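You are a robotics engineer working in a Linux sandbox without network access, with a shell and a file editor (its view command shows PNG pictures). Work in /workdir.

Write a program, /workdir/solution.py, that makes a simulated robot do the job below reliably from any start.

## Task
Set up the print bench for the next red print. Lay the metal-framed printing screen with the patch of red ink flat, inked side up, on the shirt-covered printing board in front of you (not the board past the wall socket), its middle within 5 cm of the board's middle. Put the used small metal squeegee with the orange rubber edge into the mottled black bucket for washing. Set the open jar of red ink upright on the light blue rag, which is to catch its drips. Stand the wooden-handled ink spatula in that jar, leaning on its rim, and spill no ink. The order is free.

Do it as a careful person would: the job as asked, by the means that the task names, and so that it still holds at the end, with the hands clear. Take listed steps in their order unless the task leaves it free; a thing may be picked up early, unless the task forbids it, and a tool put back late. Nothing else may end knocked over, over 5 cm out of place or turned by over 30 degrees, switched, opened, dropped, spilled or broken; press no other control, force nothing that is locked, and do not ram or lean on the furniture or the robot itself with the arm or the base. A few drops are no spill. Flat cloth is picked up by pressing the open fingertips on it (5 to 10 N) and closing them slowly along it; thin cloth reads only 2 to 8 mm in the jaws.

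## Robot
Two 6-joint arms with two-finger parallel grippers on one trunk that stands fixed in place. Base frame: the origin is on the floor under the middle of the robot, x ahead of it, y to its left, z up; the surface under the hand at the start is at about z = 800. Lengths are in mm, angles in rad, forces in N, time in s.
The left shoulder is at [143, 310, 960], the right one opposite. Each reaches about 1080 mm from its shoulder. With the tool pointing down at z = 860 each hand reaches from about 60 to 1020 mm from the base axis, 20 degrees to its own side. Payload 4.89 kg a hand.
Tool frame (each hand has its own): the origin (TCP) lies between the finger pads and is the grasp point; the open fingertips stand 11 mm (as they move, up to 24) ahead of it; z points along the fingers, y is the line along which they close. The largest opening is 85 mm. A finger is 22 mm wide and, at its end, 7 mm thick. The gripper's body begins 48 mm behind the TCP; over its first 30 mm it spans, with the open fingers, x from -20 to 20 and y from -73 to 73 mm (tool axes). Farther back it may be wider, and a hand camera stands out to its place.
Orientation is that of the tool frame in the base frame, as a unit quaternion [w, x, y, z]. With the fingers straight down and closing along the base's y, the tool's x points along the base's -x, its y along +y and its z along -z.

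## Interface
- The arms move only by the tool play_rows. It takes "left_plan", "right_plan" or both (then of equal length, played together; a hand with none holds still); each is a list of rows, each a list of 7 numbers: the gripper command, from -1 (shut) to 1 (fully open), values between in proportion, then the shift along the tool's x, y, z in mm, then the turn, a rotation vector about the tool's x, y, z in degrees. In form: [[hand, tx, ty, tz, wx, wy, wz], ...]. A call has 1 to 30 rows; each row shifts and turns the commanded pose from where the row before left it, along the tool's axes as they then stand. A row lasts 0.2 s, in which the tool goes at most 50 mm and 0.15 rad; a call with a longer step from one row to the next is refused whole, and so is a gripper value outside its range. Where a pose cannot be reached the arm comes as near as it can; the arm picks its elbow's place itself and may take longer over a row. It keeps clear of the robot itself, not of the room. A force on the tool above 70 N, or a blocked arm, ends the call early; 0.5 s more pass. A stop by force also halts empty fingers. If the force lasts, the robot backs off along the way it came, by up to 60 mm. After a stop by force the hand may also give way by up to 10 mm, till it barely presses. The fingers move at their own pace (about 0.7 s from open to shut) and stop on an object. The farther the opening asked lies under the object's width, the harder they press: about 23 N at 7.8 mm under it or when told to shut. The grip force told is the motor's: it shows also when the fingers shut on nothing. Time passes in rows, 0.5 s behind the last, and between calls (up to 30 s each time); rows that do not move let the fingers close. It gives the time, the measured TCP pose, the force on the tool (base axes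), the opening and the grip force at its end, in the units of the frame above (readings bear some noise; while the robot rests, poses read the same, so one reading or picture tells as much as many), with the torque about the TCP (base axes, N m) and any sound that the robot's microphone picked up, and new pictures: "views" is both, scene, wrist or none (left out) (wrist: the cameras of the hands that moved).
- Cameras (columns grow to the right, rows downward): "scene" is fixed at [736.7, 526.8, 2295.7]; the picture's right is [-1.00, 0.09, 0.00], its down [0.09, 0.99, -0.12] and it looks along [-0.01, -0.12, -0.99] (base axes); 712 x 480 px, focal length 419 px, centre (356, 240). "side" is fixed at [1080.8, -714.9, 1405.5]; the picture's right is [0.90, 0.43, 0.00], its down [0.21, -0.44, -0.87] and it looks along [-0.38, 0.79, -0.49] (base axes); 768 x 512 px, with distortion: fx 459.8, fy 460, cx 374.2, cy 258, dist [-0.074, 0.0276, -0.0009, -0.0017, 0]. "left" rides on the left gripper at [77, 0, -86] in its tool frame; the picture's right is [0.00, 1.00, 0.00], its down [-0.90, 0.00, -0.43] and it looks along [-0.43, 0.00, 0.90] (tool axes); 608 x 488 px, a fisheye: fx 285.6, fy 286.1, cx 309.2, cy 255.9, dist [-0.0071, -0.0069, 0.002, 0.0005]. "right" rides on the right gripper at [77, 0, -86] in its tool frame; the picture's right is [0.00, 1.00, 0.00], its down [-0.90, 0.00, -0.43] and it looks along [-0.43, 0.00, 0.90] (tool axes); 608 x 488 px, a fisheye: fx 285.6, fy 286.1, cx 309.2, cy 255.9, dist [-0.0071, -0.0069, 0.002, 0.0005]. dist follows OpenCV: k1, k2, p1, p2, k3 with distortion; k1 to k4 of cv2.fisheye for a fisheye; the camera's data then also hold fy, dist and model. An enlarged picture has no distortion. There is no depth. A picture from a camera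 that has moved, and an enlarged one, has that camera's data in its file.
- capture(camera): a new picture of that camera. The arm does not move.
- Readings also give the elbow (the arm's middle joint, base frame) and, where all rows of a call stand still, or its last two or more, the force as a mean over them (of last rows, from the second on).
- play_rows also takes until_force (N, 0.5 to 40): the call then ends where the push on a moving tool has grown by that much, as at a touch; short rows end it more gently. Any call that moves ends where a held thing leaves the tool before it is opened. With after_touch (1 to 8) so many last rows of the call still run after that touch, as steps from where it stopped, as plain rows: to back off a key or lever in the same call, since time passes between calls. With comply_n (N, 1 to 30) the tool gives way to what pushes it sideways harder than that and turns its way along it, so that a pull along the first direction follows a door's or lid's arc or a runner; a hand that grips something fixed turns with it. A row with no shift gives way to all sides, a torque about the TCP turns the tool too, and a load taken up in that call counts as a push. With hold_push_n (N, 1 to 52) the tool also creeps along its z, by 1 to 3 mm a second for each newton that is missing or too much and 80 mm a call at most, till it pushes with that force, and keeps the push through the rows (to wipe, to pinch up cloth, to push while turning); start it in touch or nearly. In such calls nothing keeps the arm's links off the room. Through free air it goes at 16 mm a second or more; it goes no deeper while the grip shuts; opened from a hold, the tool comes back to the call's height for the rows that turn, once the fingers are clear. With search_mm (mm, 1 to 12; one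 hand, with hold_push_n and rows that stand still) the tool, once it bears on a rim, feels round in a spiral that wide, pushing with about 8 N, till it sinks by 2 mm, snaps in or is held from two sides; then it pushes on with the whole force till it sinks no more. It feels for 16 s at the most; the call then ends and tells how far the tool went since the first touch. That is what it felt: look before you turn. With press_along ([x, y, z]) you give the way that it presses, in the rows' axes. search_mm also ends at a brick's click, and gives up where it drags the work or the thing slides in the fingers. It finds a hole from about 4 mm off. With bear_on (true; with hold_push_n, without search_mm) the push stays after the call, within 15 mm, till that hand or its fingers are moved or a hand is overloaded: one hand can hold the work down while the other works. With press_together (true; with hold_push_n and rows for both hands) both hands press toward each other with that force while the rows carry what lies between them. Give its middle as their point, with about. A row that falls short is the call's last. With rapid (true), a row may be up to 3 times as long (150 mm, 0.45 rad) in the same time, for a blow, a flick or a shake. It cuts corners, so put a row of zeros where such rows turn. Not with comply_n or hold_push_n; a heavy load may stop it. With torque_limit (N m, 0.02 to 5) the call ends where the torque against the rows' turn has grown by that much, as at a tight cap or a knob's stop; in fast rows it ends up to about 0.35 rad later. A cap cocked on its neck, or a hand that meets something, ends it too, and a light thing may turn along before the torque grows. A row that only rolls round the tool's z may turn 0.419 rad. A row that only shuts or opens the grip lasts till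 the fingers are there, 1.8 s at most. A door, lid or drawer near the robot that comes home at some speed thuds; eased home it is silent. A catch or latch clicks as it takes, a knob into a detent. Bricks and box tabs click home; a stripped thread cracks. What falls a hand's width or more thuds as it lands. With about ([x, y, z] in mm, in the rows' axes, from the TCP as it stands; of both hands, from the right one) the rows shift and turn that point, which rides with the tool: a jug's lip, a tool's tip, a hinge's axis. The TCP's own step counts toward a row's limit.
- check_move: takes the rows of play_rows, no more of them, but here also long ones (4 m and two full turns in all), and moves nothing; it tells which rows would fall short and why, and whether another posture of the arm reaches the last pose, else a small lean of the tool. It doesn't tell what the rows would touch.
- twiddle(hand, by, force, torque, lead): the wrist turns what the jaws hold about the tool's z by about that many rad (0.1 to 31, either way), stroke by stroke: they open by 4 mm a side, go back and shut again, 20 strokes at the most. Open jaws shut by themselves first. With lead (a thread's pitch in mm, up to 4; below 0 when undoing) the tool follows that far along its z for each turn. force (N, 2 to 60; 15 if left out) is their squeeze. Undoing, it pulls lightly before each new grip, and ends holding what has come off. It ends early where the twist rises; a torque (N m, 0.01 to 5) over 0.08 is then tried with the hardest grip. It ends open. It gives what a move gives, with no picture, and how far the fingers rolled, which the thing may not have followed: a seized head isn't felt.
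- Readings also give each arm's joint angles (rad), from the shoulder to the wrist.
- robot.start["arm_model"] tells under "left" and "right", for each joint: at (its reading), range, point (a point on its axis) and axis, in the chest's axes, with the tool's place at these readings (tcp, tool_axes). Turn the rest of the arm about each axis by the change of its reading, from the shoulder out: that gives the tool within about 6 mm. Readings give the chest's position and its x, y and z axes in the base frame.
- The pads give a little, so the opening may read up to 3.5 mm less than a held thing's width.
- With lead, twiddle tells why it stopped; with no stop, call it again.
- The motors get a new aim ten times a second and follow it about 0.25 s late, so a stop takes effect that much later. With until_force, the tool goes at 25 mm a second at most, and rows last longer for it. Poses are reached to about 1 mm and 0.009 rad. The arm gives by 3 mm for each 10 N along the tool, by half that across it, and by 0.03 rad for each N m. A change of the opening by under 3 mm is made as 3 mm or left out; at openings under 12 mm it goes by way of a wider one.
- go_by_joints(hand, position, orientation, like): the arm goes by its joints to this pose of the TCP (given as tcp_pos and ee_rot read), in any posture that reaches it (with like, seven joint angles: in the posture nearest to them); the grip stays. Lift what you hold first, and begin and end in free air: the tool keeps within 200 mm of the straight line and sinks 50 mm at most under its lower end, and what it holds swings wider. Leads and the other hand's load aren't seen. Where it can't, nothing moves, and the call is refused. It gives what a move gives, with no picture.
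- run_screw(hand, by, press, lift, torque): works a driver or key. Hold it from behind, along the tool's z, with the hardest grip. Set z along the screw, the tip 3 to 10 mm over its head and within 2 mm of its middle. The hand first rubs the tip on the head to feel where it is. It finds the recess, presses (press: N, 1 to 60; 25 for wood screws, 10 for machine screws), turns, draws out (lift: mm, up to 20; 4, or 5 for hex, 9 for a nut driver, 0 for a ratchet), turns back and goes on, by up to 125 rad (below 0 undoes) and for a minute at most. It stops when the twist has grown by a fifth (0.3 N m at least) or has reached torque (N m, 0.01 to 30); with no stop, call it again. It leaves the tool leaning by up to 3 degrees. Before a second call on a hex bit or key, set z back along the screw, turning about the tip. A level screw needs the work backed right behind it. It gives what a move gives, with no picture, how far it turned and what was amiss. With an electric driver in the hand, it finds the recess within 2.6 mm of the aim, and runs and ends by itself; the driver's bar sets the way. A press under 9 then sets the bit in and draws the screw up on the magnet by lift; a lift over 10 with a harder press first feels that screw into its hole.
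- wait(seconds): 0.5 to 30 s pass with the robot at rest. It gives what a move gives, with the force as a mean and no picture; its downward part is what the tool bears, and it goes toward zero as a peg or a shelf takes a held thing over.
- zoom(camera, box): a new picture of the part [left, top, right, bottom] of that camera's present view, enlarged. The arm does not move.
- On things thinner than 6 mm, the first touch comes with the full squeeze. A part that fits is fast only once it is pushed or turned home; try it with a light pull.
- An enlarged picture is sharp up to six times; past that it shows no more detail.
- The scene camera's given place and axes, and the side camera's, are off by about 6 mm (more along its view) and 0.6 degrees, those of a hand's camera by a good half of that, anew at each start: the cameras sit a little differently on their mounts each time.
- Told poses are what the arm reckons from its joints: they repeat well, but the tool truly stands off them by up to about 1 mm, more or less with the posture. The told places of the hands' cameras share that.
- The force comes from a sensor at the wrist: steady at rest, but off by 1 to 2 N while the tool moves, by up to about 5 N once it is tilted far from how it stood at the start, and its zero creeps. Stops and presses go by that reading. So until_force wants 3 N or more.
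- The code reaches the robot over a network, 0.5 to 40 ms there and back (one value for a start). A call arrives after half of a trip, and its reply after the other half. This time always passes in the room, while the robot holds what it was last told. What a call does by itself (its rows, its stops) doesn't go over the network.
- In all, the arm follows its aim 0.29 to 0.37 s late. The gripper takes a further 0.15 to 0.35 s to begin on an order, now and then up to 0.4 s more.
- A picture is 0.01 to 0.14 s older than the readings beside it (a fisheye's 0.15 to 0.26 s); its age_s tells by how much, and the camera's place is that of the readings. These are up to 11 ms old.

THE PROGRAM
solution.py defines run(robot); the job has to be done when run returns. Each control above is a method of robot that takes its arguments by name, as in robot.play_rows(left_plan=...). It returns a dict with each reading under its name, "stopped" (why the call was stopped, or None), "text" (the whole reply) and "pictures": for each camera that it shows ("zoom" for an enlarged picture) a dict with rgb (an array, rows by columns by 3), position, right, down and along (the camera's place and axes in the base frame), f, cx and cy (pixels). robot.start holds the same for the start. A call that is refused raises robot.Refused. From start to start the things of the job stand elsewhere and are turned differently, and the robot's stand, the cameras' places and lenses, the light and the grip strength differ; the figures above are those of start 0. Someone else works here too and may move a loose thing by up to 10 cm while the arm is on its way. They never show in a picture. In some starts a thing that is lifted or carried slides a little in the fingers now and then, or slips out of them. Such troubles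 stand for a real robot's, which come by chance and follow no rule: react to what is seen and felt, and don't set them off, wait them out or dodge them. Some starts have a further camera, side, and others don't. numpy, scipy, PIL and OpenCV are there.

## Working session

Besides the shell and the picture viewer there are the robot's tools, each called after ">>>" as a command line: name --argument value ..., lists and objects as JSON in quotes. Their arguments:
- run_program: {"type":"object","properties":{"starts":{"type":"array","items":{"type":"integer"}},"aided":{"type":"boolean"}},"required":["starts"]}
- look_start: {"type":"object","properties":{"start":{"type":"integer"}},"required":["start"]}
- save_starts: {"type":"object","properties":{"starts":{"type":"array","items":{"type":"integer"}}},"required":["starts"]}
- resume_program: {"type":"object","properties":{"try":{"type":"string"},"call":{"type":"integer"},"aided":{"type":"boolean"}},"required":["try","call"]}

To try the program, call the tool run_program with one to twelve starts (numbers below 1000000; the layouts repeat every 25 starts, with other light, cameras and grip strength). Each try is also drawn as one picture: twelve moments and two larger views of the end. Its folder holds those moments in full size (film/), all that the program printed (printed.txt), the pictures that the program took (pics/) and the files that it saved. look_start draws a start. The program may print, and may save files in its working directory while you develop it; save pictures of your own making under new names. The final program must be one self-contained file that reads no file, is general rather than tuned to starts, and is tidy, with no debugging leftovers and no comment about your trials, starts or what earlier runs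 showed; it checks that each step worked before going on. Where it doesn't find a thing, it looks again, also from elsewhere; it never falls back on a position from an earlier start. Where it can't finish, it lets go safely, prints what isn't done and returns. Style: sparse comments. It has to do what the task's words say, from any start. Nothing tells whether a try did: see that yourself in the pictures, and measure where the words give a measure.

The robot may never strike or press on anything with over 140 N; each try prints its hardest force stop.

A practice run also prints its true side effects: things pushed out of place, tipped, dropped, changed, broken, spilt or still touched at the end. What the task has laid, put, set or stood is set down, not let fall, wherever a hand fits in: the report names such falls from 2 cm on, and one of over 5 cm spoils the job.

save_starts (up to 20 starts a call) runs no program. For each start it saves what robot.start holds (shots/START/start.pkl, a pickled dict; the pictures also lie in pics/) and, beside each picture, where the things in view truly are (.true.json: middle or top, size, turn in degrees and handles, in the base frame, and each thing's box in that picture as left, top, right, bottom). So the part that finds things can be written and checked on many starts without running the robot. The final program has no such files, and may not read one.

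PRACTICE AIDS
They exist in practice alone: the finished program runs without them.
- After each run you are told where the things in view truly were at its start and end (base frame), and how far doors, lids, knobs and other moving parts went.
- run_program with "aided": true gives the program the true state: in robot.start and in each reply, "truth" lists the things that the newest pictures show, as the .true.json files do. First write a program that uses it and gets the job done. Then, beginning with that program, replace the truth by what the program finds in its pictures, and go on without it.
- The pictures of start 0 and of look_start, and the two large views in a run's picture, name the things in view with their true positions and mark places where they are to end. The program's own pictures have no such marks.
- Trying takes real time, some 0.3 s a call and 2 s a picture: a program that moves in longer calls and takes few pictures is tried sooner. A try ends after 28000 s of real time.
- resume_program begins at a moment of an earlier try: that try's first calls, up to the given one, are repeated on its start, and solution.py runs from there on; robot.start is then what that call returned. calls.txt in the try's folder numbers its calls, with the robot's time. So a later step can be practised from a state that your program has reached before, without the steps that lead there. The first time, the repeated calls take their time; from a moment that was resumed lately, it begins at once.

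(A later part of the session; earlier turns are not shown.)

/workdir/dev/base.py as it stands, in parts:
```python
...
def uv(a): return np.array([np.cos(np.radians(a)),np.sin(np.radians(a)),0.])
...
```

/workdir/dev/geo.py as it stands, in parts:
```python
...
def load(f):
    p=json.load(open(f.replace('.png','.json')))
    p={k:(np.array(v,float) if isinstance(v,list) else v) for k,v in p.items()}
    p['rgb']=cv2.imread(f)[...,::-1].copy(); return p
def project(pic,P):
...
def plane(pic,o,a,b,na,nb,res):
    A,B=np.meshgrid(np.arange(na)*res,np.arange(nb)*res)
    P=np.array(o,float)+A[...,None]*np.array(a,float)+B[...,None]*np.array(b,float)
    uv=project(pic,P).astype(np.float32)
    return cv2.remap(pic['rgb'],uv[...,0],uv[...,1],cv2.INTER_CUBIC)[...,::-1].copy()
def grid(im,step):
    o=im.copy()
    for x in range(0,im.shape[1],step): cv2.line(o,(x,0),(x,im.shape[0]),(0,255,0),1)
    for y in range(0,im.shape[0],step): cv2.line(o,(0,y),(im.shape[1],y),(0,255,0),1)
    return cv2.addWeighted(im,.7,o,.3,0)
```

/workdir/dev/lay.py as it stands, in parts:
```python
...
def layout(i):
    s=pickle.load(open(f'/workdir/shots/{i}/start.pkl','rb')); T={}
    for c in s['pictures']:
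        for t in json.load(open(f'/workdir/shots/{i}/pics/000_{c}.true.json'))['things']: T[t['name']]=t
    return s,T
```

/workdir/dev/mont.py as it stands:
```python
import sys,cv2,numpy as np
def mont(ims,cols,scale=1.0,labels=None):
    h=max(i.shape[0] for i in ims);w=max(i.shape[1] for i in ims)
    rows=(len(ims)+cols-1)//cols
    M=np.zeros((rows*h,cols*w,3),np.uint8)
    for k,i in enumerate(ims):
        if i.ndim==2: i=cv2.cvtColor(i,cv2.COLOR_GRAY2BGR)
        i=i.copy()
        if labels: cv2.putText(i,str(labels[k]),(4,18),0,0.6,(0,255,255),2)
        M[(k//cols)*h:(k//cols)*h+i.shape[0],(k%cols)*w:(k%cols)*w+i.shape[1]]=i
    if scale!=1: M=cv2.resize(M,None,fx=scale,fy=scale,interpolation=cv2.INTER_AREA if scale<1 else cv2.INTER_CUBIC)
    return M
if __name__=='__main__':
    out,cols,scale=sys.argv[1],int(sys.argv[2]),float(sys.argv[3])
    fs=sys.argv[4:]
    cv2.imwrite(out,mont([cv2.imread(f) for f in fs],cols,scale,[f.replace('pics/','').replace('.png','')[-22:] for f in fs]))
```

>>> run_program --starts '[25,26,27,28,29,30,31,32,33,34,35,36]' --aided true

```text
start 25: the program ran to its end; ended at 16 s after 7 calls; force stops 0; side effects: none; picture: runs/013_start25/film.png
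truly, at the start (base frame, mm): inking screen middle [931.0, 780.0, 827.0], turned -90.0 degrees; left platen top [928.0, 140.0, 812.0], turned -90.0 degrees; small squeegee middle [373.0, 896.0, 810.0], turned 149.0 degrees; small bucket middle [388.0, 639.0, 880.0], turned 86.0 degrees; red ink jar middle [366.0, 10.0, 843.0], turned 26.0 degrees; wiping rag middle [450.0, 211.0, 802.0], its own corners [[345.0, 298.0, 800.0], [360.0, 107.0, 800.0], [551.0, 126.0, 800.0], [535.0, 315.0, 800.0]], 96% lying open; ink spatula middle [363.0, -100.0, 808.0], turned 0.0 degrees; red jar top [366.0, 10.0, 804.0], turned 26.0 degrees
truly, at the end (base frame, mm): inking screen middle [931.0, 780.0, 827.0], turned -90.0 degrees; left platen top [928.0, 140.0, 812.0], turned -90.0 degrees; small bucket middle [388.0, 639.0, 880.0], turned 86.0 degrees; red ink jar middle [366.0, 10.0, 843.0], turned 26.0 degrees; wiping rag middle [450.0, 211.0, 802.0], its own corners [[345.0, 298.0, 800.0], [360.0, 107.0, 800.0], [551.0, 126.0, 800.0], [535.0, 315.0, 800.0]], 96% lying open; ink spatula middle [363.0, -100.0, 808.0], turned 0.0 degrees; red jar top [366.0, 10.0, 804.0], turned 26.0 degrees; black shirt middle [907.0, 140.0, 811.0], its own corners [[1241.0, -100.0, 814.0], [1241.0, 380.0, 813.0], [705.0, 531.0, 801.0], [705.0, -251.0, 801.0]], 100% lying open

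start 26: the program ran to its end; ended at 16 s after 7 calls; force stops 0; side effects: none; picture: runs/013_start26/film.png
truly, at the start (base frame, mm): inking screen middle [981.0, 730.0, 827.0], turned -90.0 degrees; left platen top [978.0, 90.0, 812.0], turned -90.0 degrees; small squeegee middle [488.0, 897.0, 810.0], turned 1.0 degrees; small bucket middle [488.0, 487.0, 880.0], turned 67.0 degrees; red ink jar middle [531.0, -256.0, 843.0], turned -164.0 degrees; wiping rag middle [500.0, 161.0, 802.0], its own corners [[395.0, 248.0, 800.0], [410.0, 57.0, 800.0], [601.0, 76.0, 800.0], [585.0, 265.0, 800.0]], 96% lying open; ink spatula middle [413.0, -150.0, 808.0], turned 0.0 degrees; red jar top [531.0, -256.0, 804.0], turned -164.0 degrees
truly, at the end (base frame, mm): inking screen middle [981.0, 730.0, 827.0], turned -90.0 degrees; left platen top [978.0, 90.0, 812.0], turned -90.0 degrees; small squeegee middle [488.0, 897.0, 810.0], turned 1.0 degrees; small bucket middle [488.0, 487.0, 880.0], turned 67.0 degrees; red ink jar middle [531.0, -256.0, 843.0], turned -164.0 degrees; wiping rag middle [500.0, 161.0, 802.0], its own corners [[395.0, 248.0, 800.0], [410.0, 57.0, 800.0], [601.0, 76.0, 800.0], [585.0, 265.0, 800.0]], 96% lying open; ink spatula middle [413.0, -150.0, 808.0], turned 0.0 degrees; red jar top [531.0, -256.0, 804.0], turned -164.0 degrees; black shirt middle [957.0, 90.0, 811.0], its own corners [[1290.0, -150.0, 814.0], [1291.0, 330.0, 813.0], [755.0, 481.0, 801.0], [755.0, -301.0, 801.0]], 100% lying open

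start 27: the program ran to its end; ended at 17 s after 7 calls; force stops 0; side effects: none; picture: runs/013_start27/film.png
truly, at the start (base frame, mm): inking screen middle [931.0, 730.0, 827.0], turned -90.0 degrees; left platen top [928.0, 90.0, 812.0], turned -90.0 degrees; small squeegee middle [533.0, 733.0, 810.0], turned 171.0 degrees; small bucket middle [444.0, 443.0, 880.0], turned -67.0 degrees; red ink jar middle [506.0, -24.0, 843.0], turned -26.0 degrees; wiping rag middle [450.0, 161.0, 802.0], its own corners [[345.0, 248.0, 800.0], [360.0, 57.0, 800.0], [551.0, 76.0, 800.0], [535.0, 265.0, 800.0]], 96% lying open; ink spatula middle [363.0, -150.0, 808.0], turned 0.0 degrees; red jar top [506.0, -24.0, 804.0], turned -26.0 degrees
truly, at the end (base frame, mm): inking screen middle [931.0, 730.0, 827.0], turned -90.0 degrees; left platen top [928.0, 90.0, 812.0], turned -90.0 degrees; small squeegee middle [533.0, 733.0, 810.0], turned 171.0 degrees; small bucket middle [444.0, 443.0, 880.0], turned -67.0 degrees; red ink jar middle [506.0, -24.0, 843.0], turned -26.0 degrees; wiping rag middle [450.0, 161.0, 802.0], its own corners [[345.0, 248.0, 800.0], [360.0, 57.0, 800.0], [551.0, 76.0, 800.0], [535.0, 265.0, 800.0]], 96% lying open; ink spatula middle [363.0, -150.0, 808.0], turned 0.0 degrees; red jar top [506.0, -24.0, 804.0], turned -26.0 degrees; black shirt middle [907.0, 90.0, 811.0], its own corners [[1240.0, -150.0, 814.0], [1241.0, 330.0, 813.0], [705.0, 481.0, 801.0], [705.0, -301.0, 801.0]], 100% lying open

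start 28: the program ran to its end; ended at 17 s after 7 calls; force stops 0; side effects: none; picture: runs/013_start28/film.png
truly, at the start (base frame, mm): inking screen middle [931.0, 730.0, 827.0], turned -90.0 degrees; left platen top [928.0, 90.0, 812.0], turned -90.0 degrees; small squeegee middle [411.0, 920.0, 810.0], turned 119.0 degrees; small bucket middle [450.0, 453.0, 880.0], turned -1.0 degrees; red ink jar middle [359.0, -23.0, 843.0], turned -55.0 degrees; wiping rag middle [450.0, 161.0, 802.0], its own corners [[345.0, 248.0, 800.0], [360.0, 57.0, 800.0], [551.0, 76.0, 800.0], [535.0, 265.0, 800.0]], 96% lying open; ink spatula middle [363.0, -150.0, 808.0], turned 0.0 degrees; red jar top [359.0, -23.0, 804.0], turned -55.0 degrees
truly, at the end (base frame, mm): inking screen middle [931.0, 730.0, 827.0], turned -90.0 degrees; left platen top [928.0, 90.0, 812.0], turned -90.0 degrees; small squeegee middle [411.0, 920.0, 810.0], turned 119.0 degrees; small bucket middle [450.0, 453.0, 880.0], turned -1.0 degrees; red ink jar middle [359.0, -23.0, 843.0], turned -55.0 degrees; wiping rag middle [450.0, 161.0, 802.0], its own corners [[345.0, 248.0, 800.0], [360.0, 57.0, 800.0], [551.0, 76.0, 800.0], [535.0, 265.0, 800.0]], 96% lying open; ink spatula middle [363.0, -150.0, 808.0], turned 0.0 degrees; red jar top [359.0, -23.0, 804.0], turned -55.0 degrees; black shirt middle [907.0, 90.0, 811.0], its own corners [[1240.0, -150.0, 814.0], [1241.0, 330.0, 813.0], [705.0, 481.0, 801.0], [705.0, -301.0, 801.0]], 100% lying open

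start 29: the program ran to its end; ended at 17 s after 7 calls; force stops 0; side effects: none; picture: runs/013_start29/film.png
truly, at the start (base frame, mm): inking screen middle [981.0, 730.0, 827.0], turned -90.0 degrees; left platen top [978.0, 90.0, 812.0], turned -90.0 degrees; small squeegee middle [480.0, 756.0, 810.0], turned -72.0 degrees; small bucket middle [449.0, 444.0, 880.0], turned 170.0 degrees; red ink jar middle [463.0, -31.0, 843.0], turned -153.0 degrees; wiping rag middle [500.0, 161.0, 802.0], its own corners [[395.0, 248.0, 800.0], [410.0, 57.0, 800.0], [601.0, 76.0, 800.0], [585.0, 265.0, 800.0]], 96% lying open; ink spatula middle [413.0, -150.0, 808.0], turned 0.0 degrees; red jar top [463.0, -31.0, 804.0], turned -153.0 degrees
truly, at the end (base frame, mm): inking screen middle [981.0, 730.0, 827.0], turned -90.0 degrees; left platen top [978.0, 90.0, 812.0], turned -90.0 degrees; small squeegee middle [480.0, 756.0, 810.0], turned -72.0 degrees; small bucket middle [449.0, 444.0, 880.0], turned 170.0 degrees; red ink jar middle [463.0, -31.0, 843.0], turned -153.0 degrees; wiping rag middle [500.0, 161.0, 802.0], its own corners [[395.0, 248.0, 800.0], [410.0, 57.0, 800.0], [601.0, 76.0, 800.0], [585.0, 265.0, 800.0]], 96% lying open; ink spatula middle [413.0, -150.0, 808.0], turned 0.0 degrees; red jar top [463.0, -31.0, 804.0], turned -153.0 degrees; black shirt middle [957.0, 90.0, 811.0], its own corners [[1290.0, -150.0, 814.0], [1291.0, 330.0, 813.0], [755.0, 481.0, 801.0], [755.0, -301.0, 801.0]], 100% lying open

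start 30: the program ran to its end; ended at 16 s after 7 calls; force stops 0; side effects: none; picture: runs/013_start30/film.png
truly, at the start (base frame, mm): inking screen middle [981.0, 680.0, 827.0], turned -90.0 degrees; left platen top [978.0, 40.0, 812.0], turned -90.0 degrees; small squeegee middle [529.0, 837.0, 810.0], turned 142.0 degrees; small bucket middle [487.0, 451.0, 880.0], turned 67.0 degrees; red ink jar middle [434.0, -78.0, 843.0], turned -178.0 degrees; wiping rag middle [500.0, 111.0, 802.0], its own corners [[395.0, 198.0, 800.0], [410.0, 7.0, 800.0], [601.0, 26.0, 800.0], [585.0, 215.0, 800.0]], 96% lying open; ink spatula middle [413.0, -200.0, 808.0], turned 0.0 degrees; red jar top [434.0, -78.0, 804.0], turned -178.0 degrees
truly, at the end (base frame, mm): inking screen middle [981.0, 680.0, 827.0], turned -90.0 degrees; left platen top [978.0, 40.0, 812.0], turned -90.0 degrees; small squeegee middle [529.0, 837.0, 810.0], turned 142.0 degrees; small bucket middle [487.0, 451.0, 880.0], turned 67.0 degrees; red ink jar middle [434.0, -78.0, 843.0], turned -178.0 degrees; wiping rag middle [500.0, 111.0, 802.0], its own corners [[395.0, 198.0, 800.0], [410.0, 7.0, 800.0], [601.0, 26.0, 800.0], [585.0, 215.0, 800.0]], 96% lying open; ink spatula middle [413.0, -200.0, 808.0], turned 0.0 degrees; red jar top [434.0, -78.0, 804.0], turned -178.0 degrees; black shirt middle [957.0, 40.0, 811.0], its own corners [[1290.0, -200.0, 814.0], [1291.0, 280.0, 813.0], [755.0, 431.0, 801.0], [755.0, -351.0, 801.0]], 100% lying open

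start 31: the program ran to its end; ended at 16 s after 7 calls; force stops 0; side effects: none; picture: runs/013_start31/film.png
truly, at the start (base frame, mm): inking screen middle [931.0, 730.0, 827.0], turned -90.0 degrees; left platen top [928.0, 90.0, 812.0], turned -90.0 degrees; small squeegee middle [375.0, 779.0, 810.0], turned 25.0 degrees; small bucket middle [435.0, 456.0, 880.0], turned -90.0 degrees; red ink jar middle [436.0, -13.0, 843.0], turned -97.0 degrees; wiping rag middle [450.0, 161.0, 802.0], its own corners [[345.0, 248.0, 800.0], [360.0, 57.0, 800.0], [551.0, 76.0, 800.0], [535.0, 265.0, 800.0]], 96% lying open; ink spatula middle [363.0, -150.0, 808.0], turned 0.0 degrees; red jar top [436.0, -13.0, 804.0], turned -97.0 degrees
truly, at the end (base frame, mm): inking screen middle [931.0, 730.0, 827.0], turned -90.0 degrees; left platen top [928.0, 90.0, 812.0], turned -90.0 degrees; small squeegee middle [375.0, 779.0, 810.0], turned 25.0 degrees; small bucket middle [435.0, 456.0, 880.0], turned -90.0 degrees; red ink jar middle [436.0, -13.0, 843.0], turned -97.0 degrees; wiping rag middle [450.0, 161.0, 802.0], its own corners [[345.0, 248.0, 800.0], [360.0, 57.0, 800.0], [551.0, 76.0, 800.0], [535.0, 265.0, 800.0]], 96% lying open; ink spatula middle [363.0, -150.0, 808.0], turned 0.0 degrees; red jar top [436.0, -13.0, 804.0], turned -97.0 degrees; black shirt middle [907.0, 90.0, 811.0], its own corners [[1241.0, -150.0, 814.0], [1241.0, 330.0, 813.0], [705.0, 481.0, 801.0], [705.0, -301.0, 801.0]], 100% lying open

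start 32: the program ran to its end; ended at 16 s after 7 calls; force stops 0; side effects: none; picture: runs/013_start32/film.png
truly, at the start (base frame, mm): inking screen middle [981.0, 780.0, 827.0], turned -90.0 degrees; left platen top [978.0, 140.0, 812.0], turned -90.0 degrees; small squeegee middle [427.0, 815.0, 810.0], turned 12.0 degrees; small bucket middle [500.0, 470.0, 880.0], turned -90.0 degrees; red ink jar middle [500.0, 10.0, 843.0], turned -90.0 degrees; wiping rag middle [500.0, 211.0, 802.0], its own corners [[395.0, 298.0, 800.0], [410.0, 107.0, 800.0], [601.0, 126.0, 800.0], [585.0, 315.0, 800.0]], 96% lying open; ink spatula middle [413.0, -100.0, 808.0], turned 0.0 degrees; red jar top [500.0, 10.0, 804.0], turned -90.0 degrees
truly, at the end (base frame, mm): inking screen middle [981.0, 780.0, 827.0], turned -90.0 degrees; left platen top [978.0, 140.0, 812.0], turned -90.0 degrees; small squeegee middle [427.0, 815.0, 810.0], turned 12.0 degrees; small bucket middle [500.0, 470.0, 880.0], turned -90.0 degrees; red ink jar middle [500.0, 10.0, 843.0], turned -90.0 degrees; wiping rag middle [500.0, 211.0, 802.0], its own corners [[395.0, 298.0, 800.0], [410.0, 107.0, 800.0], [601.0, 126.0, 800.0], [585.0, 315.0, 800.0]], 96% lying open; ink spatula middle [413.0, -100.0, 808.0], turned 0.0 degrees; red jar top [500.0, 10.0, 804.0], turned -90.0 degrees; black shirt middle [957.0, 140.0, 811.0], its own corners [[1291.0, -100.0, 814.0], [1291.0, 380.0, 813.0], [755.0, 531.0, 801.0], [755.0, -251.0, 801.0]], 100% lying open

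start 33: the program ran to its end; ended at 17 s after 7 calls; force stops 0; side effects: none; picture: runs/013_start33/film.png
truly, at the start (base frame, mm): inking screen middle [981.0, 780.0, 827.0], turned -90.0 degrees; left platen top [978.0, 140.0, 812.0], turned -90.0 degrees; small squeegee middle [481.0, 806.0, 810.0], turned -180.0 degrees; small bucket middle [482.0, 493.0, 880.0], turned 145.0 degrees; red ink jar middle [552.0, 25.0, 843.0], turned -158.0 degrees; wiping rag middle [500.0, 211.0, 802.0], its own corners [[395.0, 298.0, 800.0], [410.0, 107.0, 800.0], [601.0, 126.0, 800.0], [585.0, 315.0, 800.0]], 96% lying open; ink spatula middle [413.0, -100.0, 808.0], turned 0.0 degrees; red jar top [552.0, 25.0, 804.0], turned -158.0 degrees
truly, at the end (base frame, mm): inking screen middle [981.0, 780.0, 827.0], turned -90.0 degrees; left platen top [978.0, 140.0, 812.0], turned -90.0 degrees; small squeegee middle [481.0, 806.0, 810.0], turned -180.0 degrees; small bucket middle [482.0, 493.0, 880.0], turned 145.0 degrees; red ink jar middle [552.0, 25.0, 843.0], turned -158.0 degrees; wiping rag middle [500.0, 211.0, 802.0], its own corners [[395.0, 298.0, 800.0], [410.0, 107.0, 800.0], [601.0, 126.0, 800.0], [585.0, 315.0, 800.0]], 96% lying open; ink spatula middle [413.0, -100.0, 808.0], turned 0.0 degrees; red jar top [552.0, 25.0, 804.0], turned -158.0 degrees; black shirt middle [957.0, 140.0, 811.0], its own corners [[1291.0, -100.0, 814.0], [1291.0, 380.0, 813.0], [755.0, 531.0, 801.0], [755.0, -251.0, 801.0]], 100% lying open

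start 34: the program ran to its end; ended at 18 s after 7 calls; force stops 0; side effects: none; picture: runs/013_start34/film.png
truly, at the start (base frame, mm): inking screen middle [981.0, 730.0, 827.0], turned -90.0 degrees; left platen top [978.0, 90.0, 812.0], turned -90.0 degrees; small squeegee middle [582.0, 765.0, 810.0], turned 74.0 degrees; small bucket middle [484.0, 465.0, 880.0], turned -139.0 degrees; red ink jar middle [578.0, -22.0, 843.0], turned -177.0 degrees; wiping rag middle [500.0, 161.0, 802.0], its own corners [[395.0, 248.0, 800.0], [410.0, 57.0, 800.0], [601.0, 76.0, 800.0], [585.0, 265.0, 800.0]], 96% lying open; ink spatula middle [413.0, -150.0, 808.0], turned 0.0 degrees; red jar top [578.0, -22.0, 804.0], turned -177.0 degrees
truly, at the end (base frame, mm): inking screen middle [981.0, 730.0, 827.0], turned -90.0 degrees; left platen top [978.0, 90.0, 812.0], turned -90.0 degrees; small squeegee middle [582.0, 765.0, 810.0], turned 74.0 degrees; small bucket middle [484.0, 465.0, 880.0], turned -139.0 degrees; red ink jar middle [578.0, -22.0, 843.0], turned -177.0 degrees; wiping rag middle [500.0, 161.0, 802.0], its own corners [[395.0, 248.0, 800.0], [410.0, 57.0, 800.0], [601.0, 76.0, 800.0], [585.0, 265.0, 800.0]], 96% lying open; ink spatula middle [413.0, -150.0, 808.0], turned 0.0 degrees; red jar top [578.0, -22.0, 804.0], turned -177.0 degrees; black shirt middle [957.0, 90.0, 811.0], its own corners [[1290.0, -150.0, 814.0], [1291.0, 330.0, 813.0], [755.0, 481.0, 801.0], [755.0, -301.0, 801.0]], 100% lying open

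start 35: the program ran to its end; ended at 16 s after 7 calls; force stops 0; side effects: none; picture: runs/013_start35/film.png
truly, at the start (base frame, mm): inking screen middle [981.0, 730.0, 827.0], turned -90.0 degrees; left platen top [978.0, 90.0, 812.0], turned -90.0 degrees; small squeegee middle [526.0, 857.0, 810.0], turned 12.0 degrees; small bucket middle [483.0, 455.0, 880.0], turned -134.0 degrees; red ink jar middle [446.0, -248.0, 843.0], turned 94.0 degrees; wiping rag middle [500.0, 161.0, 802.0], its own corners [[395.0, 248.0, 800.0], [410.0, 57.0, 800.0], [601.0, 76.0, 800.0], [585.0, 265.0, 800.0]], 96% lying open; ink spatula middle [413.0, -150.0, 808.0], turned 0.0 degrees; red jar top [446.0, -248.0, 804.0], turned 94.0 degrees
truly, at the end (base frame, mm): inking screen middle [981.0, 730.0, 827.0], turned -90.0 degrees; left platen top [978.0, 90.0, 812.0], turned -90.0 degrees; small squeegee middle [526.0, 857.0, 810.0], turned 12.0 degrees; small bucket middle [483.0, 455.0, 880.0], turned -134.0 degrees; red ink jar middle [446.0, -248.0, 843.0], turned 94.0 degrees; wiping rag middle [500.0, 161.0, 802.0], its own corners [[395.0, 248.0, 800.0], [410.0, 57.0, 800.0], [601.0, 76.0, 800.0], [585.0, 265.0, 800.0]], 96% lying open; ink spatula middle [413.0, -150.0, 808.0], turned 0.0 degrees; red jar top [446.0, -248.0, 804.0], turned 94.0 degrees; black shirt middle [957.0, 90.0, 811.0], its own corners [[1290.0, -150.0, 814.0], [1291.0, 330.0, 813.0], [755.0, 481.0, 801.0], [755.0, -301.0, 801.0]], 100% lying open

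start 36: the program ran to its end; ended at 15 s after 7 calls; force stops 0; side effects: none; picture: runs/013_start36/film.png
truly, at the start (base frame, mm): inking screen middle [981.0, 680.0, 827.0], turned -90.0 degrees; left platen top [978.0, 40.0, 812.0], turned -90.0 degrees; small squeegee middle [562.0, 798.0, 810.0], turned 67.0 degrees; small bucket middle [495.0, 427.0, 880.0], turned 16.0 degrees; red ink jar middle [537.0, -100.0, 843.0], turned 5.0 degrees; wiping rag middle [500.0, 111.0, 802.0], its own corners [[395.0, 198.0, 800.0], [410.0, 7.0, 800.0], [601.0, 26.0, 800.0], [585.0, 215.0, 800.0]], 96% lying open; ink spatula middle [413.0, -200.0, 808.0], turned 0.0 degrees; red jar top [537.0, -100.0, 804.0], turned 5.0 degrees
truly, at the end (base frame, mm): inking screen middle [981.0, 680.0, 827.0], turned -90.0 degrees; left platen top [978.0, 40.0, 812.0], turned -90.0 degrees; small squeegee middle [562.0, 798.0, 810.0], turned 67.0 degrees; small bucket middle [495.0, 427.0, 880.0], turned 16.0 degrees; red ink jar middle [537.0, -100.0, 843.0], turned 5.0 degrees; wiping rag middle [500.0, 111.0, 802.0], its own corners [[395.0, 198.0, 800.0], [410.0, 7.0, 800.0], [601.0, 26.0, 800.0], [585.0, 215.0, 800.0]], 96% lying open; ink spatula middle [413.0, -200.0, 808.0], turned 0.0 degrees; red jar top [537.0, -100.0, 804.0], turned 5.0 degrees; black shirt middle [957.0, 40.0, 811.0], its own corners [[1290.0, -200.0, 814.0], [1291.0, 280.0, 813.0], [755.0, 431.0, 801.0], [755.0, -351.0, 801.0]], 100% lying open
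```

```bash
cd /workdir; ls runs/013_start25/pics | tr '\n' ' '; python dev/mont.py dev/m1.png 4 0.55 runs/013_start*/pics/003_left.png; python dev/mont.py dev/m2.png 4 0.55 runs/013_start2[5-8]/pics/005_left.png runs/013_start2[5-8]/pics/006_left.png runs/013_start2[5-8]/pics/007_right.png runs/013_start3[0-3]/pics/003_right.png
```

```text
000_left.json 000_left.png 000_right.json 000_right.png 000_scene.json 000_scene.png 000_side.json 000_side.png 001_scene.json 001_scene.png 003_left.json 003_left.png 003_right.json 003_right.png 006_left.json 006_left.png 006_right.json 006_right.png 007_left.json 007_left.png 007_right.json 007_right.png 009_right.json 009_right.png [ WARN:0@0.005] global loadsave.cpp:275 findDecoder imread_('runs/013_start2[5-8]/pics/005_left.png'): can't open/read file: check file path/integrity
Traceback (most recent call last):
  File "/workdir/dev/mont.py", line 16, in <module>
    cv2.imwrite(out,mont([cv2.imread(f) for f in fs],cols,scale,[f.replace('pics/','').replace('.png','')[-22:] for f in fs]))
                    ~~~~^^^^^^^^^^^^^^^^^^^^^^^^^^^^^^^^^^^^^^^^^^^^^^^^^^^^^^^^^^^^^^^^^^^^^^^^^^^^^^^^^^^^^^^^^^^^^^^^^^^^^
  File "/workdir/dev/mont.py", line 3, in mont
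    h=max(i.shape[0] for i in ims);w=max(i.shape[1] for i in ims)
  File "/workdir/dev/mont.py", line 3, in <genexpr>
    h=max(i.shape[0] for i in ims);w=max(i.shape[1] for i in ims)
          ^^^^^^^
AttributeError: 'NoneType' object has no attribute 'shape'
```

View /workdir/dev/m1.png

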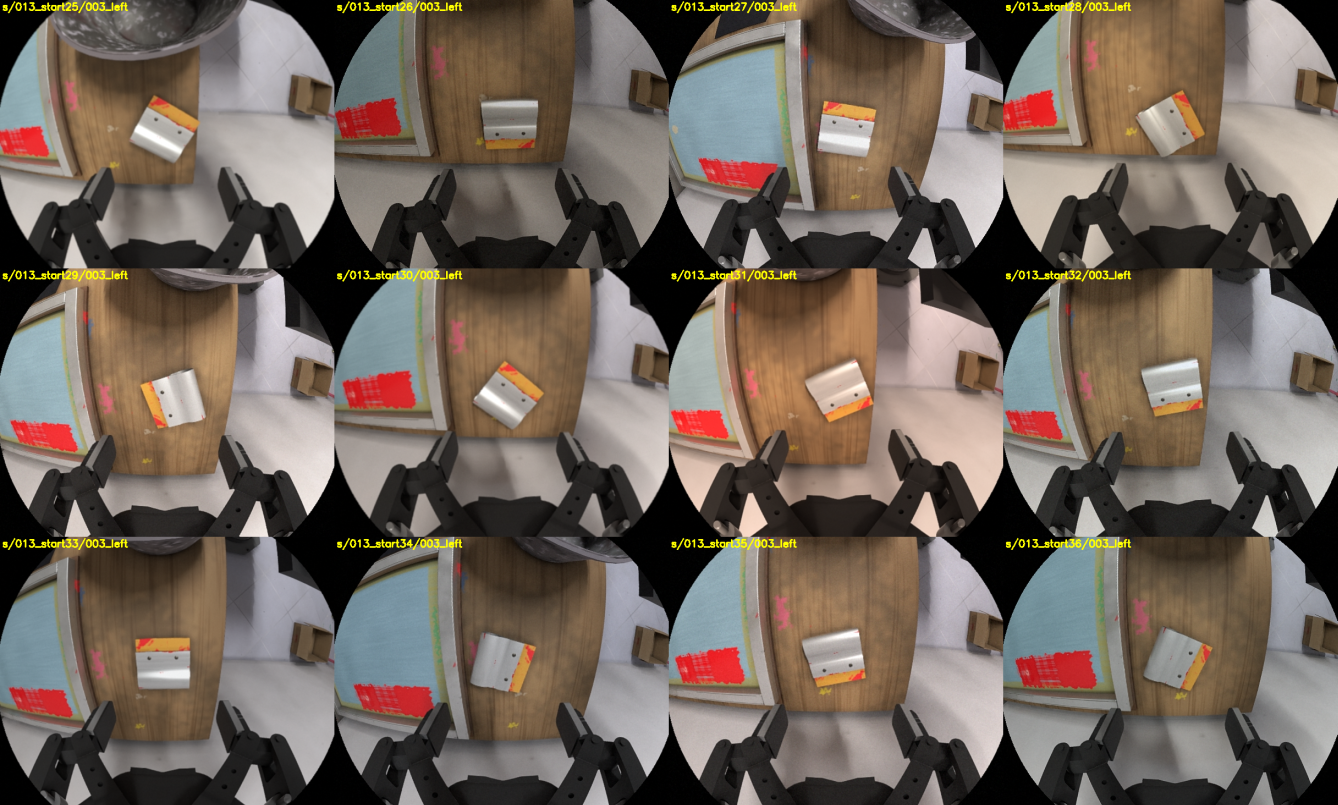

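View /workdir/dev/m2.png

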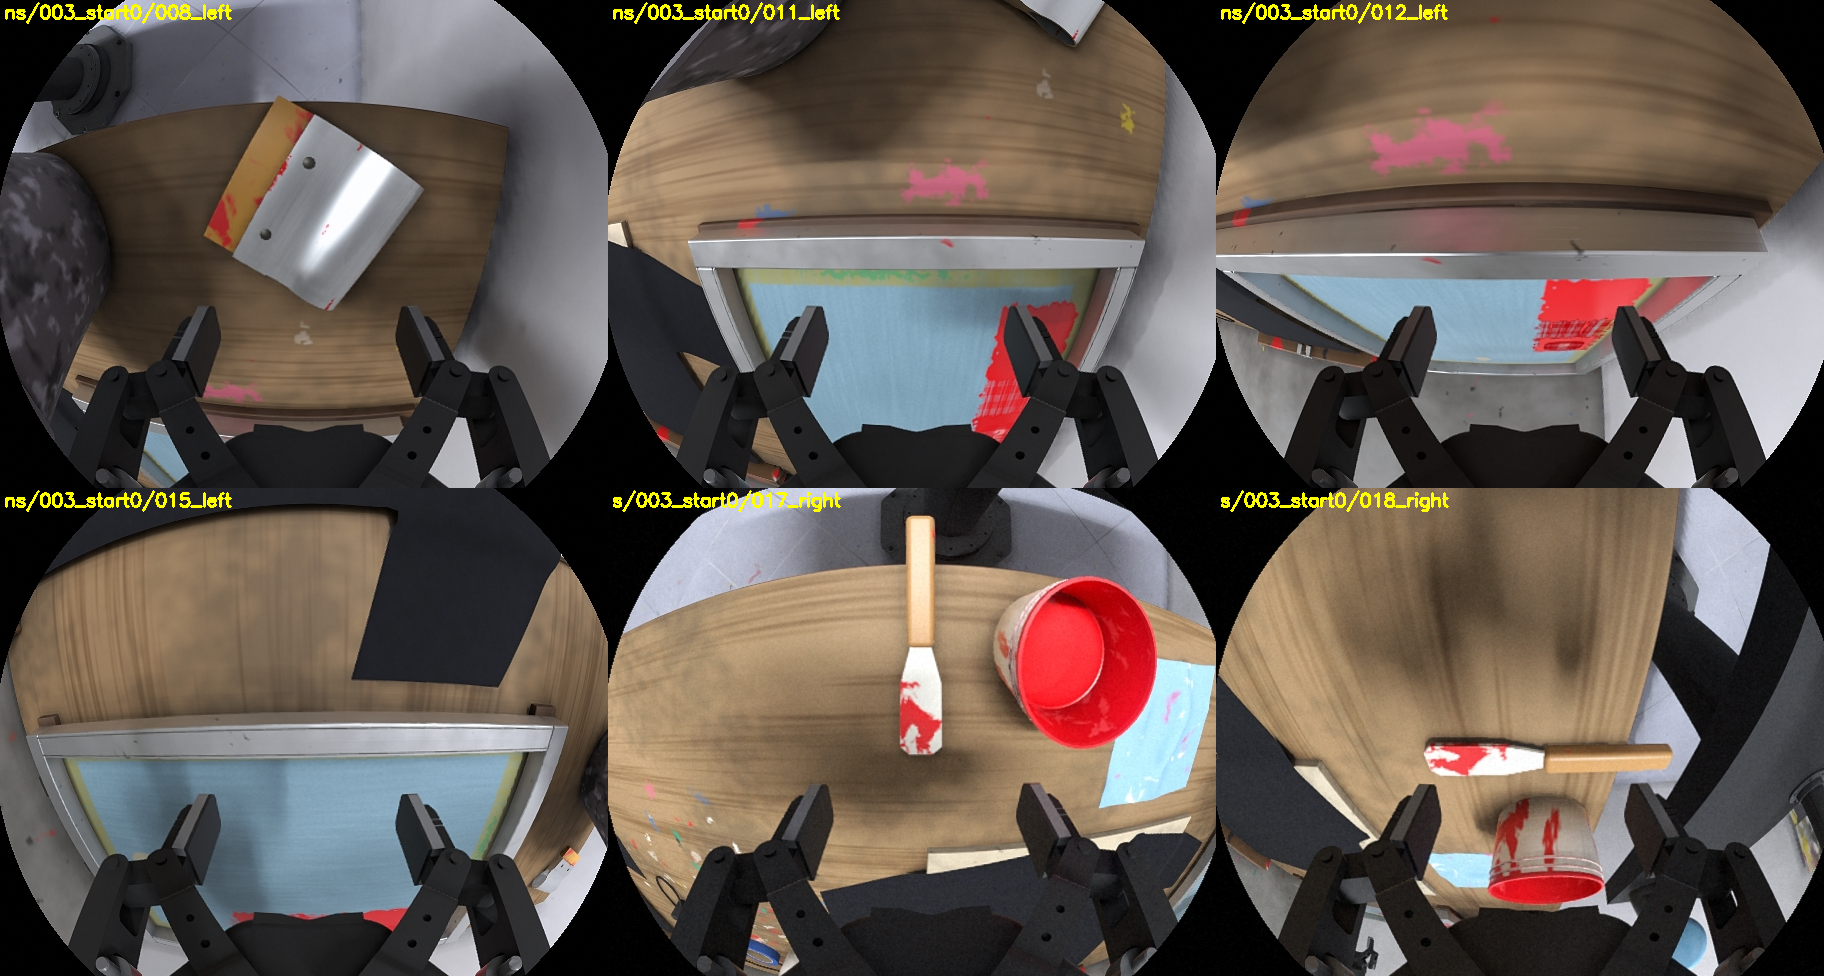

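```bash
cd /workdir; python dev/mont.py dev/m2.png 4 0.55 runs/013_start2[5-8]/pics/006_left.png runs/013_start2[5-8]/pics/007_left.png runs/013_start2[5-8]/pics/009_right.png runs/013_start3[0-3]/pics/003_right.png
```

```text
(no output)
```

View /workdir/dev/m2.png

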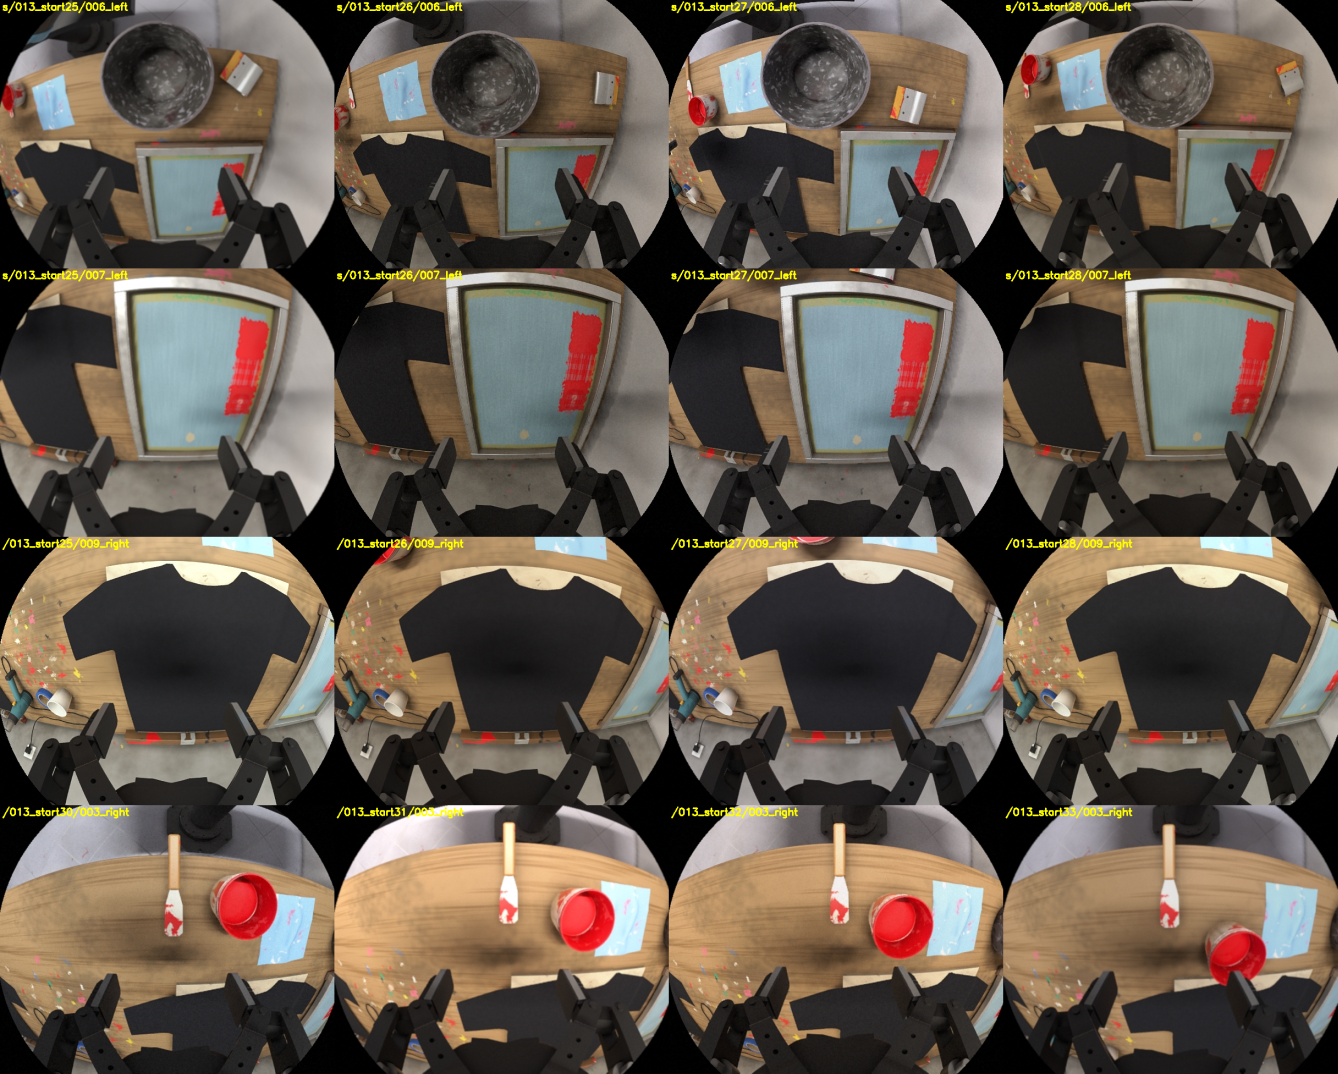

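```bash
cd /workdir; cat > /tmp/t.py <<'EOF'
import sys,glob; sys.path.insert(0,'/workdir/dev')
from geo import *; from lay import layout
def uvl(rgb):
    f=np.log(cv2.GaussianBlur(rgb.astype(np.float32),(0,0),0.8)+6)
    return np.dstack([f[...,0]-f[...,1],f[...,1]-f[...,2],f.mean(2)])
def wood(F):
    u,v,l=F[...,0],F[...,1],F[...,2]
    m=(u>.1)&(u<.5)&(v>.15)&(v<.7)&(l>3.6)
    return np.median(F[m],0)
def box(t,xs,ys,z):
    p=np.array(t.get('centre',t.get('top'))); a=np.radians(t.get('yaw',0))
    X,Y=np.meshgrid(np.linspace(*xs,9),np.linspace(*ys,9))
    return np.stack([p[0]+X*np.cos(a)-Y*np.sin(a),p[1]+X*np.sin(a)+Y*np.cos(a),X*0+z],-1).reshape(-1,3)
M={'metal':('small squeegee',(-42,42),(-44,20),819,'003_left'),'rubber':('small squeegee',(-42,42),(38,48),812,'003_left'),
 'handle':('ink spatula',(-90,-10),(-4,4),816,'003_right'),'blade':('ink spatula',(30,90),(-9,9),804,'003_right'),
 'jar':('red ink jar',(-32,32),(-32,32),885,'006_right'),'rag':('wiping rag',(-70,70),(-70,70),803,'007_right'),
 'bucket':('small bucket',(-70,70),(-70,70),961,'006_left'),'mesh':('inking screen',(-20,140),(-220,220),815,'007_left'),
 'bar':('inking screen',(205,215),(-280,280),842,'007_left'),'nbar':('inking screen',(-200,200),(-305,-297),842,'007_left'),'shirt':('left platen',(-200,200),(-200,200),813,'009_right'),
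 'wood':('left platen',(270,370),(-540,-380),800,'003_right'),'wood2':('left platen',(-880,-620),(-590,-360),800,'003_left'),'floor':('left platen',(-880,-620),(-700,-630),800,'003_left'),'wall':('left platen',(-980,-920),(-590,-360),800,'003_left')}
for cam in ('wrist','scene'):
    D={k:[] for k in M}; W=[]
    for i in range(25,37):
        T=layout(i)[1]; C={}
        for k,(n,xs,ys,z,f) in M.items():
            f=f if cam=='wrist' else '001_scene'
            if f not in C:
                p=load(f'/workdir/runs/013_start{i}/pics/{f}.png'); F=uvl(p['rgb']); w=wood(F); W.append(w); C[f]=(p,F-w)
            p,F=C[f]; uv=project(p,box(T[n],xs,ys,z)).round().astype(int)
            ok=(uv>=0).all(1)&(uv[:,0]<F.shape[1])&(uv[:,1]<F.shape[0])
            D[k].append(F[uv[ok,1],uv[ok,0]])
    print(cam,'wood ref',np.percentile(W,[0,50,100],axis=0).round(2).T.tolist())
    for k,v in D.items(): print('%7s'%k,' '.join(str(x) for x in np.percentile(np.concatenate(v),[3,20,50,80,97],axis=0).T.astype(float).round(2).tolist()))
EOF
python /tmp/t.py
```

```text
Traceback (most recent call last):
  File "/tmp/t.py", line 27, in <module>
    p=load(f'/workdir/runs/013_start{i}/pics/{f}.png'); F=uvl(p['rgb']); w=wood(F); W.append(w); C[f]=(p,F-w)
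  File "/workdir/dev/geo.py", line 3, in load
    p=json.load(open(f.replace('.png','.json')))
                ~~~~^^^^^^^^^^^^^^^^^^^^^^^^^^^
FileNotFoundError: [Errno 2] No such file or directory: '/workdir/runs/013_start30/pics/007_right.json'
```

```bash
cd /workdir; ls runs/013_start30/pics | grep png | tr '\n' ' '; cat > dev/data.py <<'EOF'
import glob
def shot(i,f,run='013'):
    """f like 'left:1' = first picture of that camera after the start."""
    cam,k=f.split(':')
    return sorted(glob.glob(f'/workdir/runs/{run}_start{i}/pics/*_{cam}.png'))[int(k)]
EOF
sed -i "s/003_left/left:1/g; s/006_left/left:2/g; s/007_left/left:3/g; s/003_right/right:1/g; s/006_right/right:2/g; s/007_right/right:3/g; s/009_right/right:4/g; s/001_scene/scene:1/; s#load(f'/workdir/runs/013_start{i}/pics/{f}.png')#load(shot(i,f))#; s/from lay import layout/from lay import layout; from data import shot/" /tmp/t.py; python /tmp/t.py; cp /tmp/t.py dev/colours.py
```

```text
000_left.png 000_right.png 000_scene.png 000_side.png 001_scene.png 003_left.png 003_right.png 006_left.png 006_right.png 008_left.png 008_right.png 009_right.png wrist wood ref [[0.16, 0.21, 0.33], [0.25, 0.31, 0.38], [4.3, 4.82, 5.14]]
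  metal [-0.24, -0.22, -0.21, -0.2, -0.19] [-0.31, -0.29, -0.29, -0.28, -0.27] [0.4, 0.53, 0.63, 0.73, 1.01]
 rubber [0.04, 0.08, 0.1, 0.28, 1.04] [-0.26, 0.33, 0.45, 0.49, 0.57] [-0.05, 0.2, 0.29, 0.39, 0.48]
 handle [-0.24, -0.19, -0.12, -0.06, -0.0] [-0.2, -0.17, -0.13, -0.09, -0.05] [0.31, 0.38, 0.43, 0.46, 0.49]
  blade [-0.24, -0.21, -0.05, 0.92, 1.17] [-0.35, -0.32, -0.29, -0.26, -0.24] [-0.46, -0.27, 0.38, 0.54, 0.58]
    jar [0.77, 1.01, 1.48, 1.94, 2.56] [-0.74, -0.52, -0.41, -0.37, -0.33] [-1.5, -0.97, -0.57, -0.31, -0.13]
    rag [-0.46, -0.45, -0.42, -0.35, -0.23] [-0.48, -0.44, -0.38, -0.33, -0.3] [0.33, 0.41, 0.46, 0.49, 0.53]
 bucket [-0.2, -0.19, -0.18, -0.16, -0.11] [-0.34, -0.3, -0.29, -0.27, -0.25] [-1.55, -1.01, -0.36, -0.06, 0.2]
   mesh [-0.41, -0.4, -0.39, -0.38, -0.36] [-0.36, -0.35, -0.34, -0.34, -0.33] [0.29, 0.38, 0.43, 0.48, 0.53]
    bar [-0.22, -0.2, -0.19, -0.18, -0.17] [-0.3, -0.27, -0.25, -0.24, -0.23] [0.17, 0.25, 0.41, 0.62, 0.89]
   nbar [-0.25, -0.21, -0.19, -0.19, -0.17] [-0.35, -0.28, -0.27, -0.26, -0.25] [0.41, 0.53, 0.63, 0.87, 0.97]
  shirt [-0.22, -0.2, -0.19, -0.17, -0.15] [-0.39, -0.37, -0.36, -0.35, -0.3] [-1.54, -1.32, -1.18, -1.1, -1.01]
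   wood [-0.01, -0.0, 0.02, 0.04, 1.57] [-0.4, -0.01, 0.0, 0.02, 0.03] [-0.92, -0.45, -0.27, -0.04, 0.13]
  wood2 [-0.21, -0.03, 0.0, 0.02, 0.08] [-0.29, -0.05, 0.01, 0.03, 0.37] [-0.49, -0.05, 0.11, 0.25, 0.71]
  floor [-0.21, -0.2, -0.2, -0.19, -0.13] [-0.36, -0.34, -0.3, -0.29, -0.24] [-0.82, 0.29, 0.47, 0.61, 0.7]
   wall [-0.2, -0.19, -0.18, -0.17, -0.15] [-0.29, -0.28, -0.27, -0.26, -0.25] [-0.69, 0.02, 0.24, 0.41, 0.53]
scene wood ref [[0.14, 0.22, 0.3], [0.22, 0.32, 0.39], [4.57, 4.71, 4.92]]
  metal [-0.22, -0.2, -0.19, -0.18, -0.0] [-0.32, -0.29, -0.28, -0.28, -0.07] [-0.33, 0.3, 0.38, 0.48, 0.77]
 rubber [-0.19, -0.11, 0.08, 0.13, 0.49] [-0.28, -0.24, 0.05, 0.34, 0.43] [-0.34, -0.01, 0.1, 0.31, 0.43]
 handle [-0.15, -0.01, 0.01, 0.04, 0.1] [-0.28, -0.09, -0.03, 0.01, 0.11] [-0.7, 0.01, 0.29, 0.45, 0.55]
  blade [-0.23, -0.16, -0.03, 0.13, 0.47] [-0.33, -0.28, -0.26, -0.2, -0.03] [-0.2, 0.23, 0.53, 0.71, 0.84]
    jar [-0.22, 0.52, 1.36, 2.1, 2.63] [-0.68, -0.45, -0.35, -0.3, -0.26] [-1.78, -1.16, -0.52, 0.09, 0.78]
    rag [-0.48, -0.47, -0.46, -0.43, -0.29] [-0.49, -0.48, -0.47, -0.44, -0.36] [0.4, 0.49, 0.56, 0.61, 0.68]
 bucket [-0.2, -0.18, -0.17, -0.15, -0.11] [-0.31, -0.29, -0.28, -0.27, -0.25] [-1.65, -1.25, -0.49, -0.19, 0.08]
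   mesh [-0.41, -0.39, -0.38, -0.38, -0.36] [-0.37, -0.36, -0.35, -0.35, -0.34] [0.21, 0.26, 0.31, 0.35, 0.41]
    bar [-0.24, -0.2, -0.19, -0.18, -0.1] [-0.3, -0.28, -0.27, -0.23, -0.1] [-0.13, 0.15, 0.29, 0.52, 0.82]
   nbar [-0.21, -0.2, -0.19, -0.17, -0.07] [-0.3, -0.29, -0.28, -0.26, -0.12] [-0.72, 0.23, 0.41, 0.51, 0.74]
  shirt [-0.23, -0.21, -0.19, -0.18, -0.17] [-0.39, -0.37, -0.36, -0.35, -0.33] [-1.14, -1.08, -1.02, -0.96, -0.9]
   wood [-0.02, -0.01, 0.0, 0.02, 0.38] [-0.27, -0.02, -0.01, -0.0, 0.01] [-0.5, -0.06, 0.06, 0.16, 0.28]
  wood2 [-0.2, -0.01, 0.02, 0.03, 0.13] [-0.29, -0.03, 0.01, 0.02, 0.18] [-0.55, -0.27, -0.17, -0.06, 0.47]
  floor [-0.19, -0.19, -0.18, -0.16, 0.01] [-0.36, -0.33, -0.3, -0.28, -0.01] [-0.18, 0.02, 0.18, 0.35, 0.45]
   wall [-0.19, -0.18, -0.17, -0.17, -0.08] [-0.29, -0.29, -0.28, -0.27, -0.17] [-0.22, 0.02, 0.27, 0.4, 0.51]
```

```bash
cd /workdir; cat > /tmp/t.py <<'EOF'
import sys,glob; sys.path.insert(0,'/workdir/dev')
from geo import *; from lay import layout; from data import shot
def avg(name,f,hx,hy,z,res,starts=range(25,37),rot=True):
    acc=[]
    for i in starts:
        t=layout(i)[1][name]; p=np.array(t.get('centre',t.get('top'))); a=np.radians(t.get('yaw',0)) if rot else 0
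        ex=np.array([np.cos(a),np.sin(a),0]); ey=np.array([-ex[1],ex[0],0]); p[2]=z
        acc.append(plane(load(shot(i,f)),p-hx*ex-hy*ey,ex,ey,int(2*hx/res),int(2*hy/res),res))
    return np.median(acc,0).astype(np.uint8)
a=grid(avg('inking screen','left:3',350,250,815,1,rot=False),50)
b=grid(avg('left platen','right:4',350,450,808,1,rot=False),50)
c=grid(avg('ink spatula','right:1',120,40,806,1/3),30)
d=grid(avg('small squeegee','left:1',70,70,816,1/3),30)
e=grid(avg('small bucket','left:2',130,130,961,1,rot=False),10*5)
o=np.zeros((1160,1420,3),np.uint8)
o[:500,:700]=a; o[:900,720:1420]=b; o[510:750,:720]=c; o[740:1160,:420]=d; o[760:1020,440:700]=e
cv2.imwrite('/workdir/dev/m1.png',o)
EOF
python /tmp/t.py
```

```text
(no output)
```

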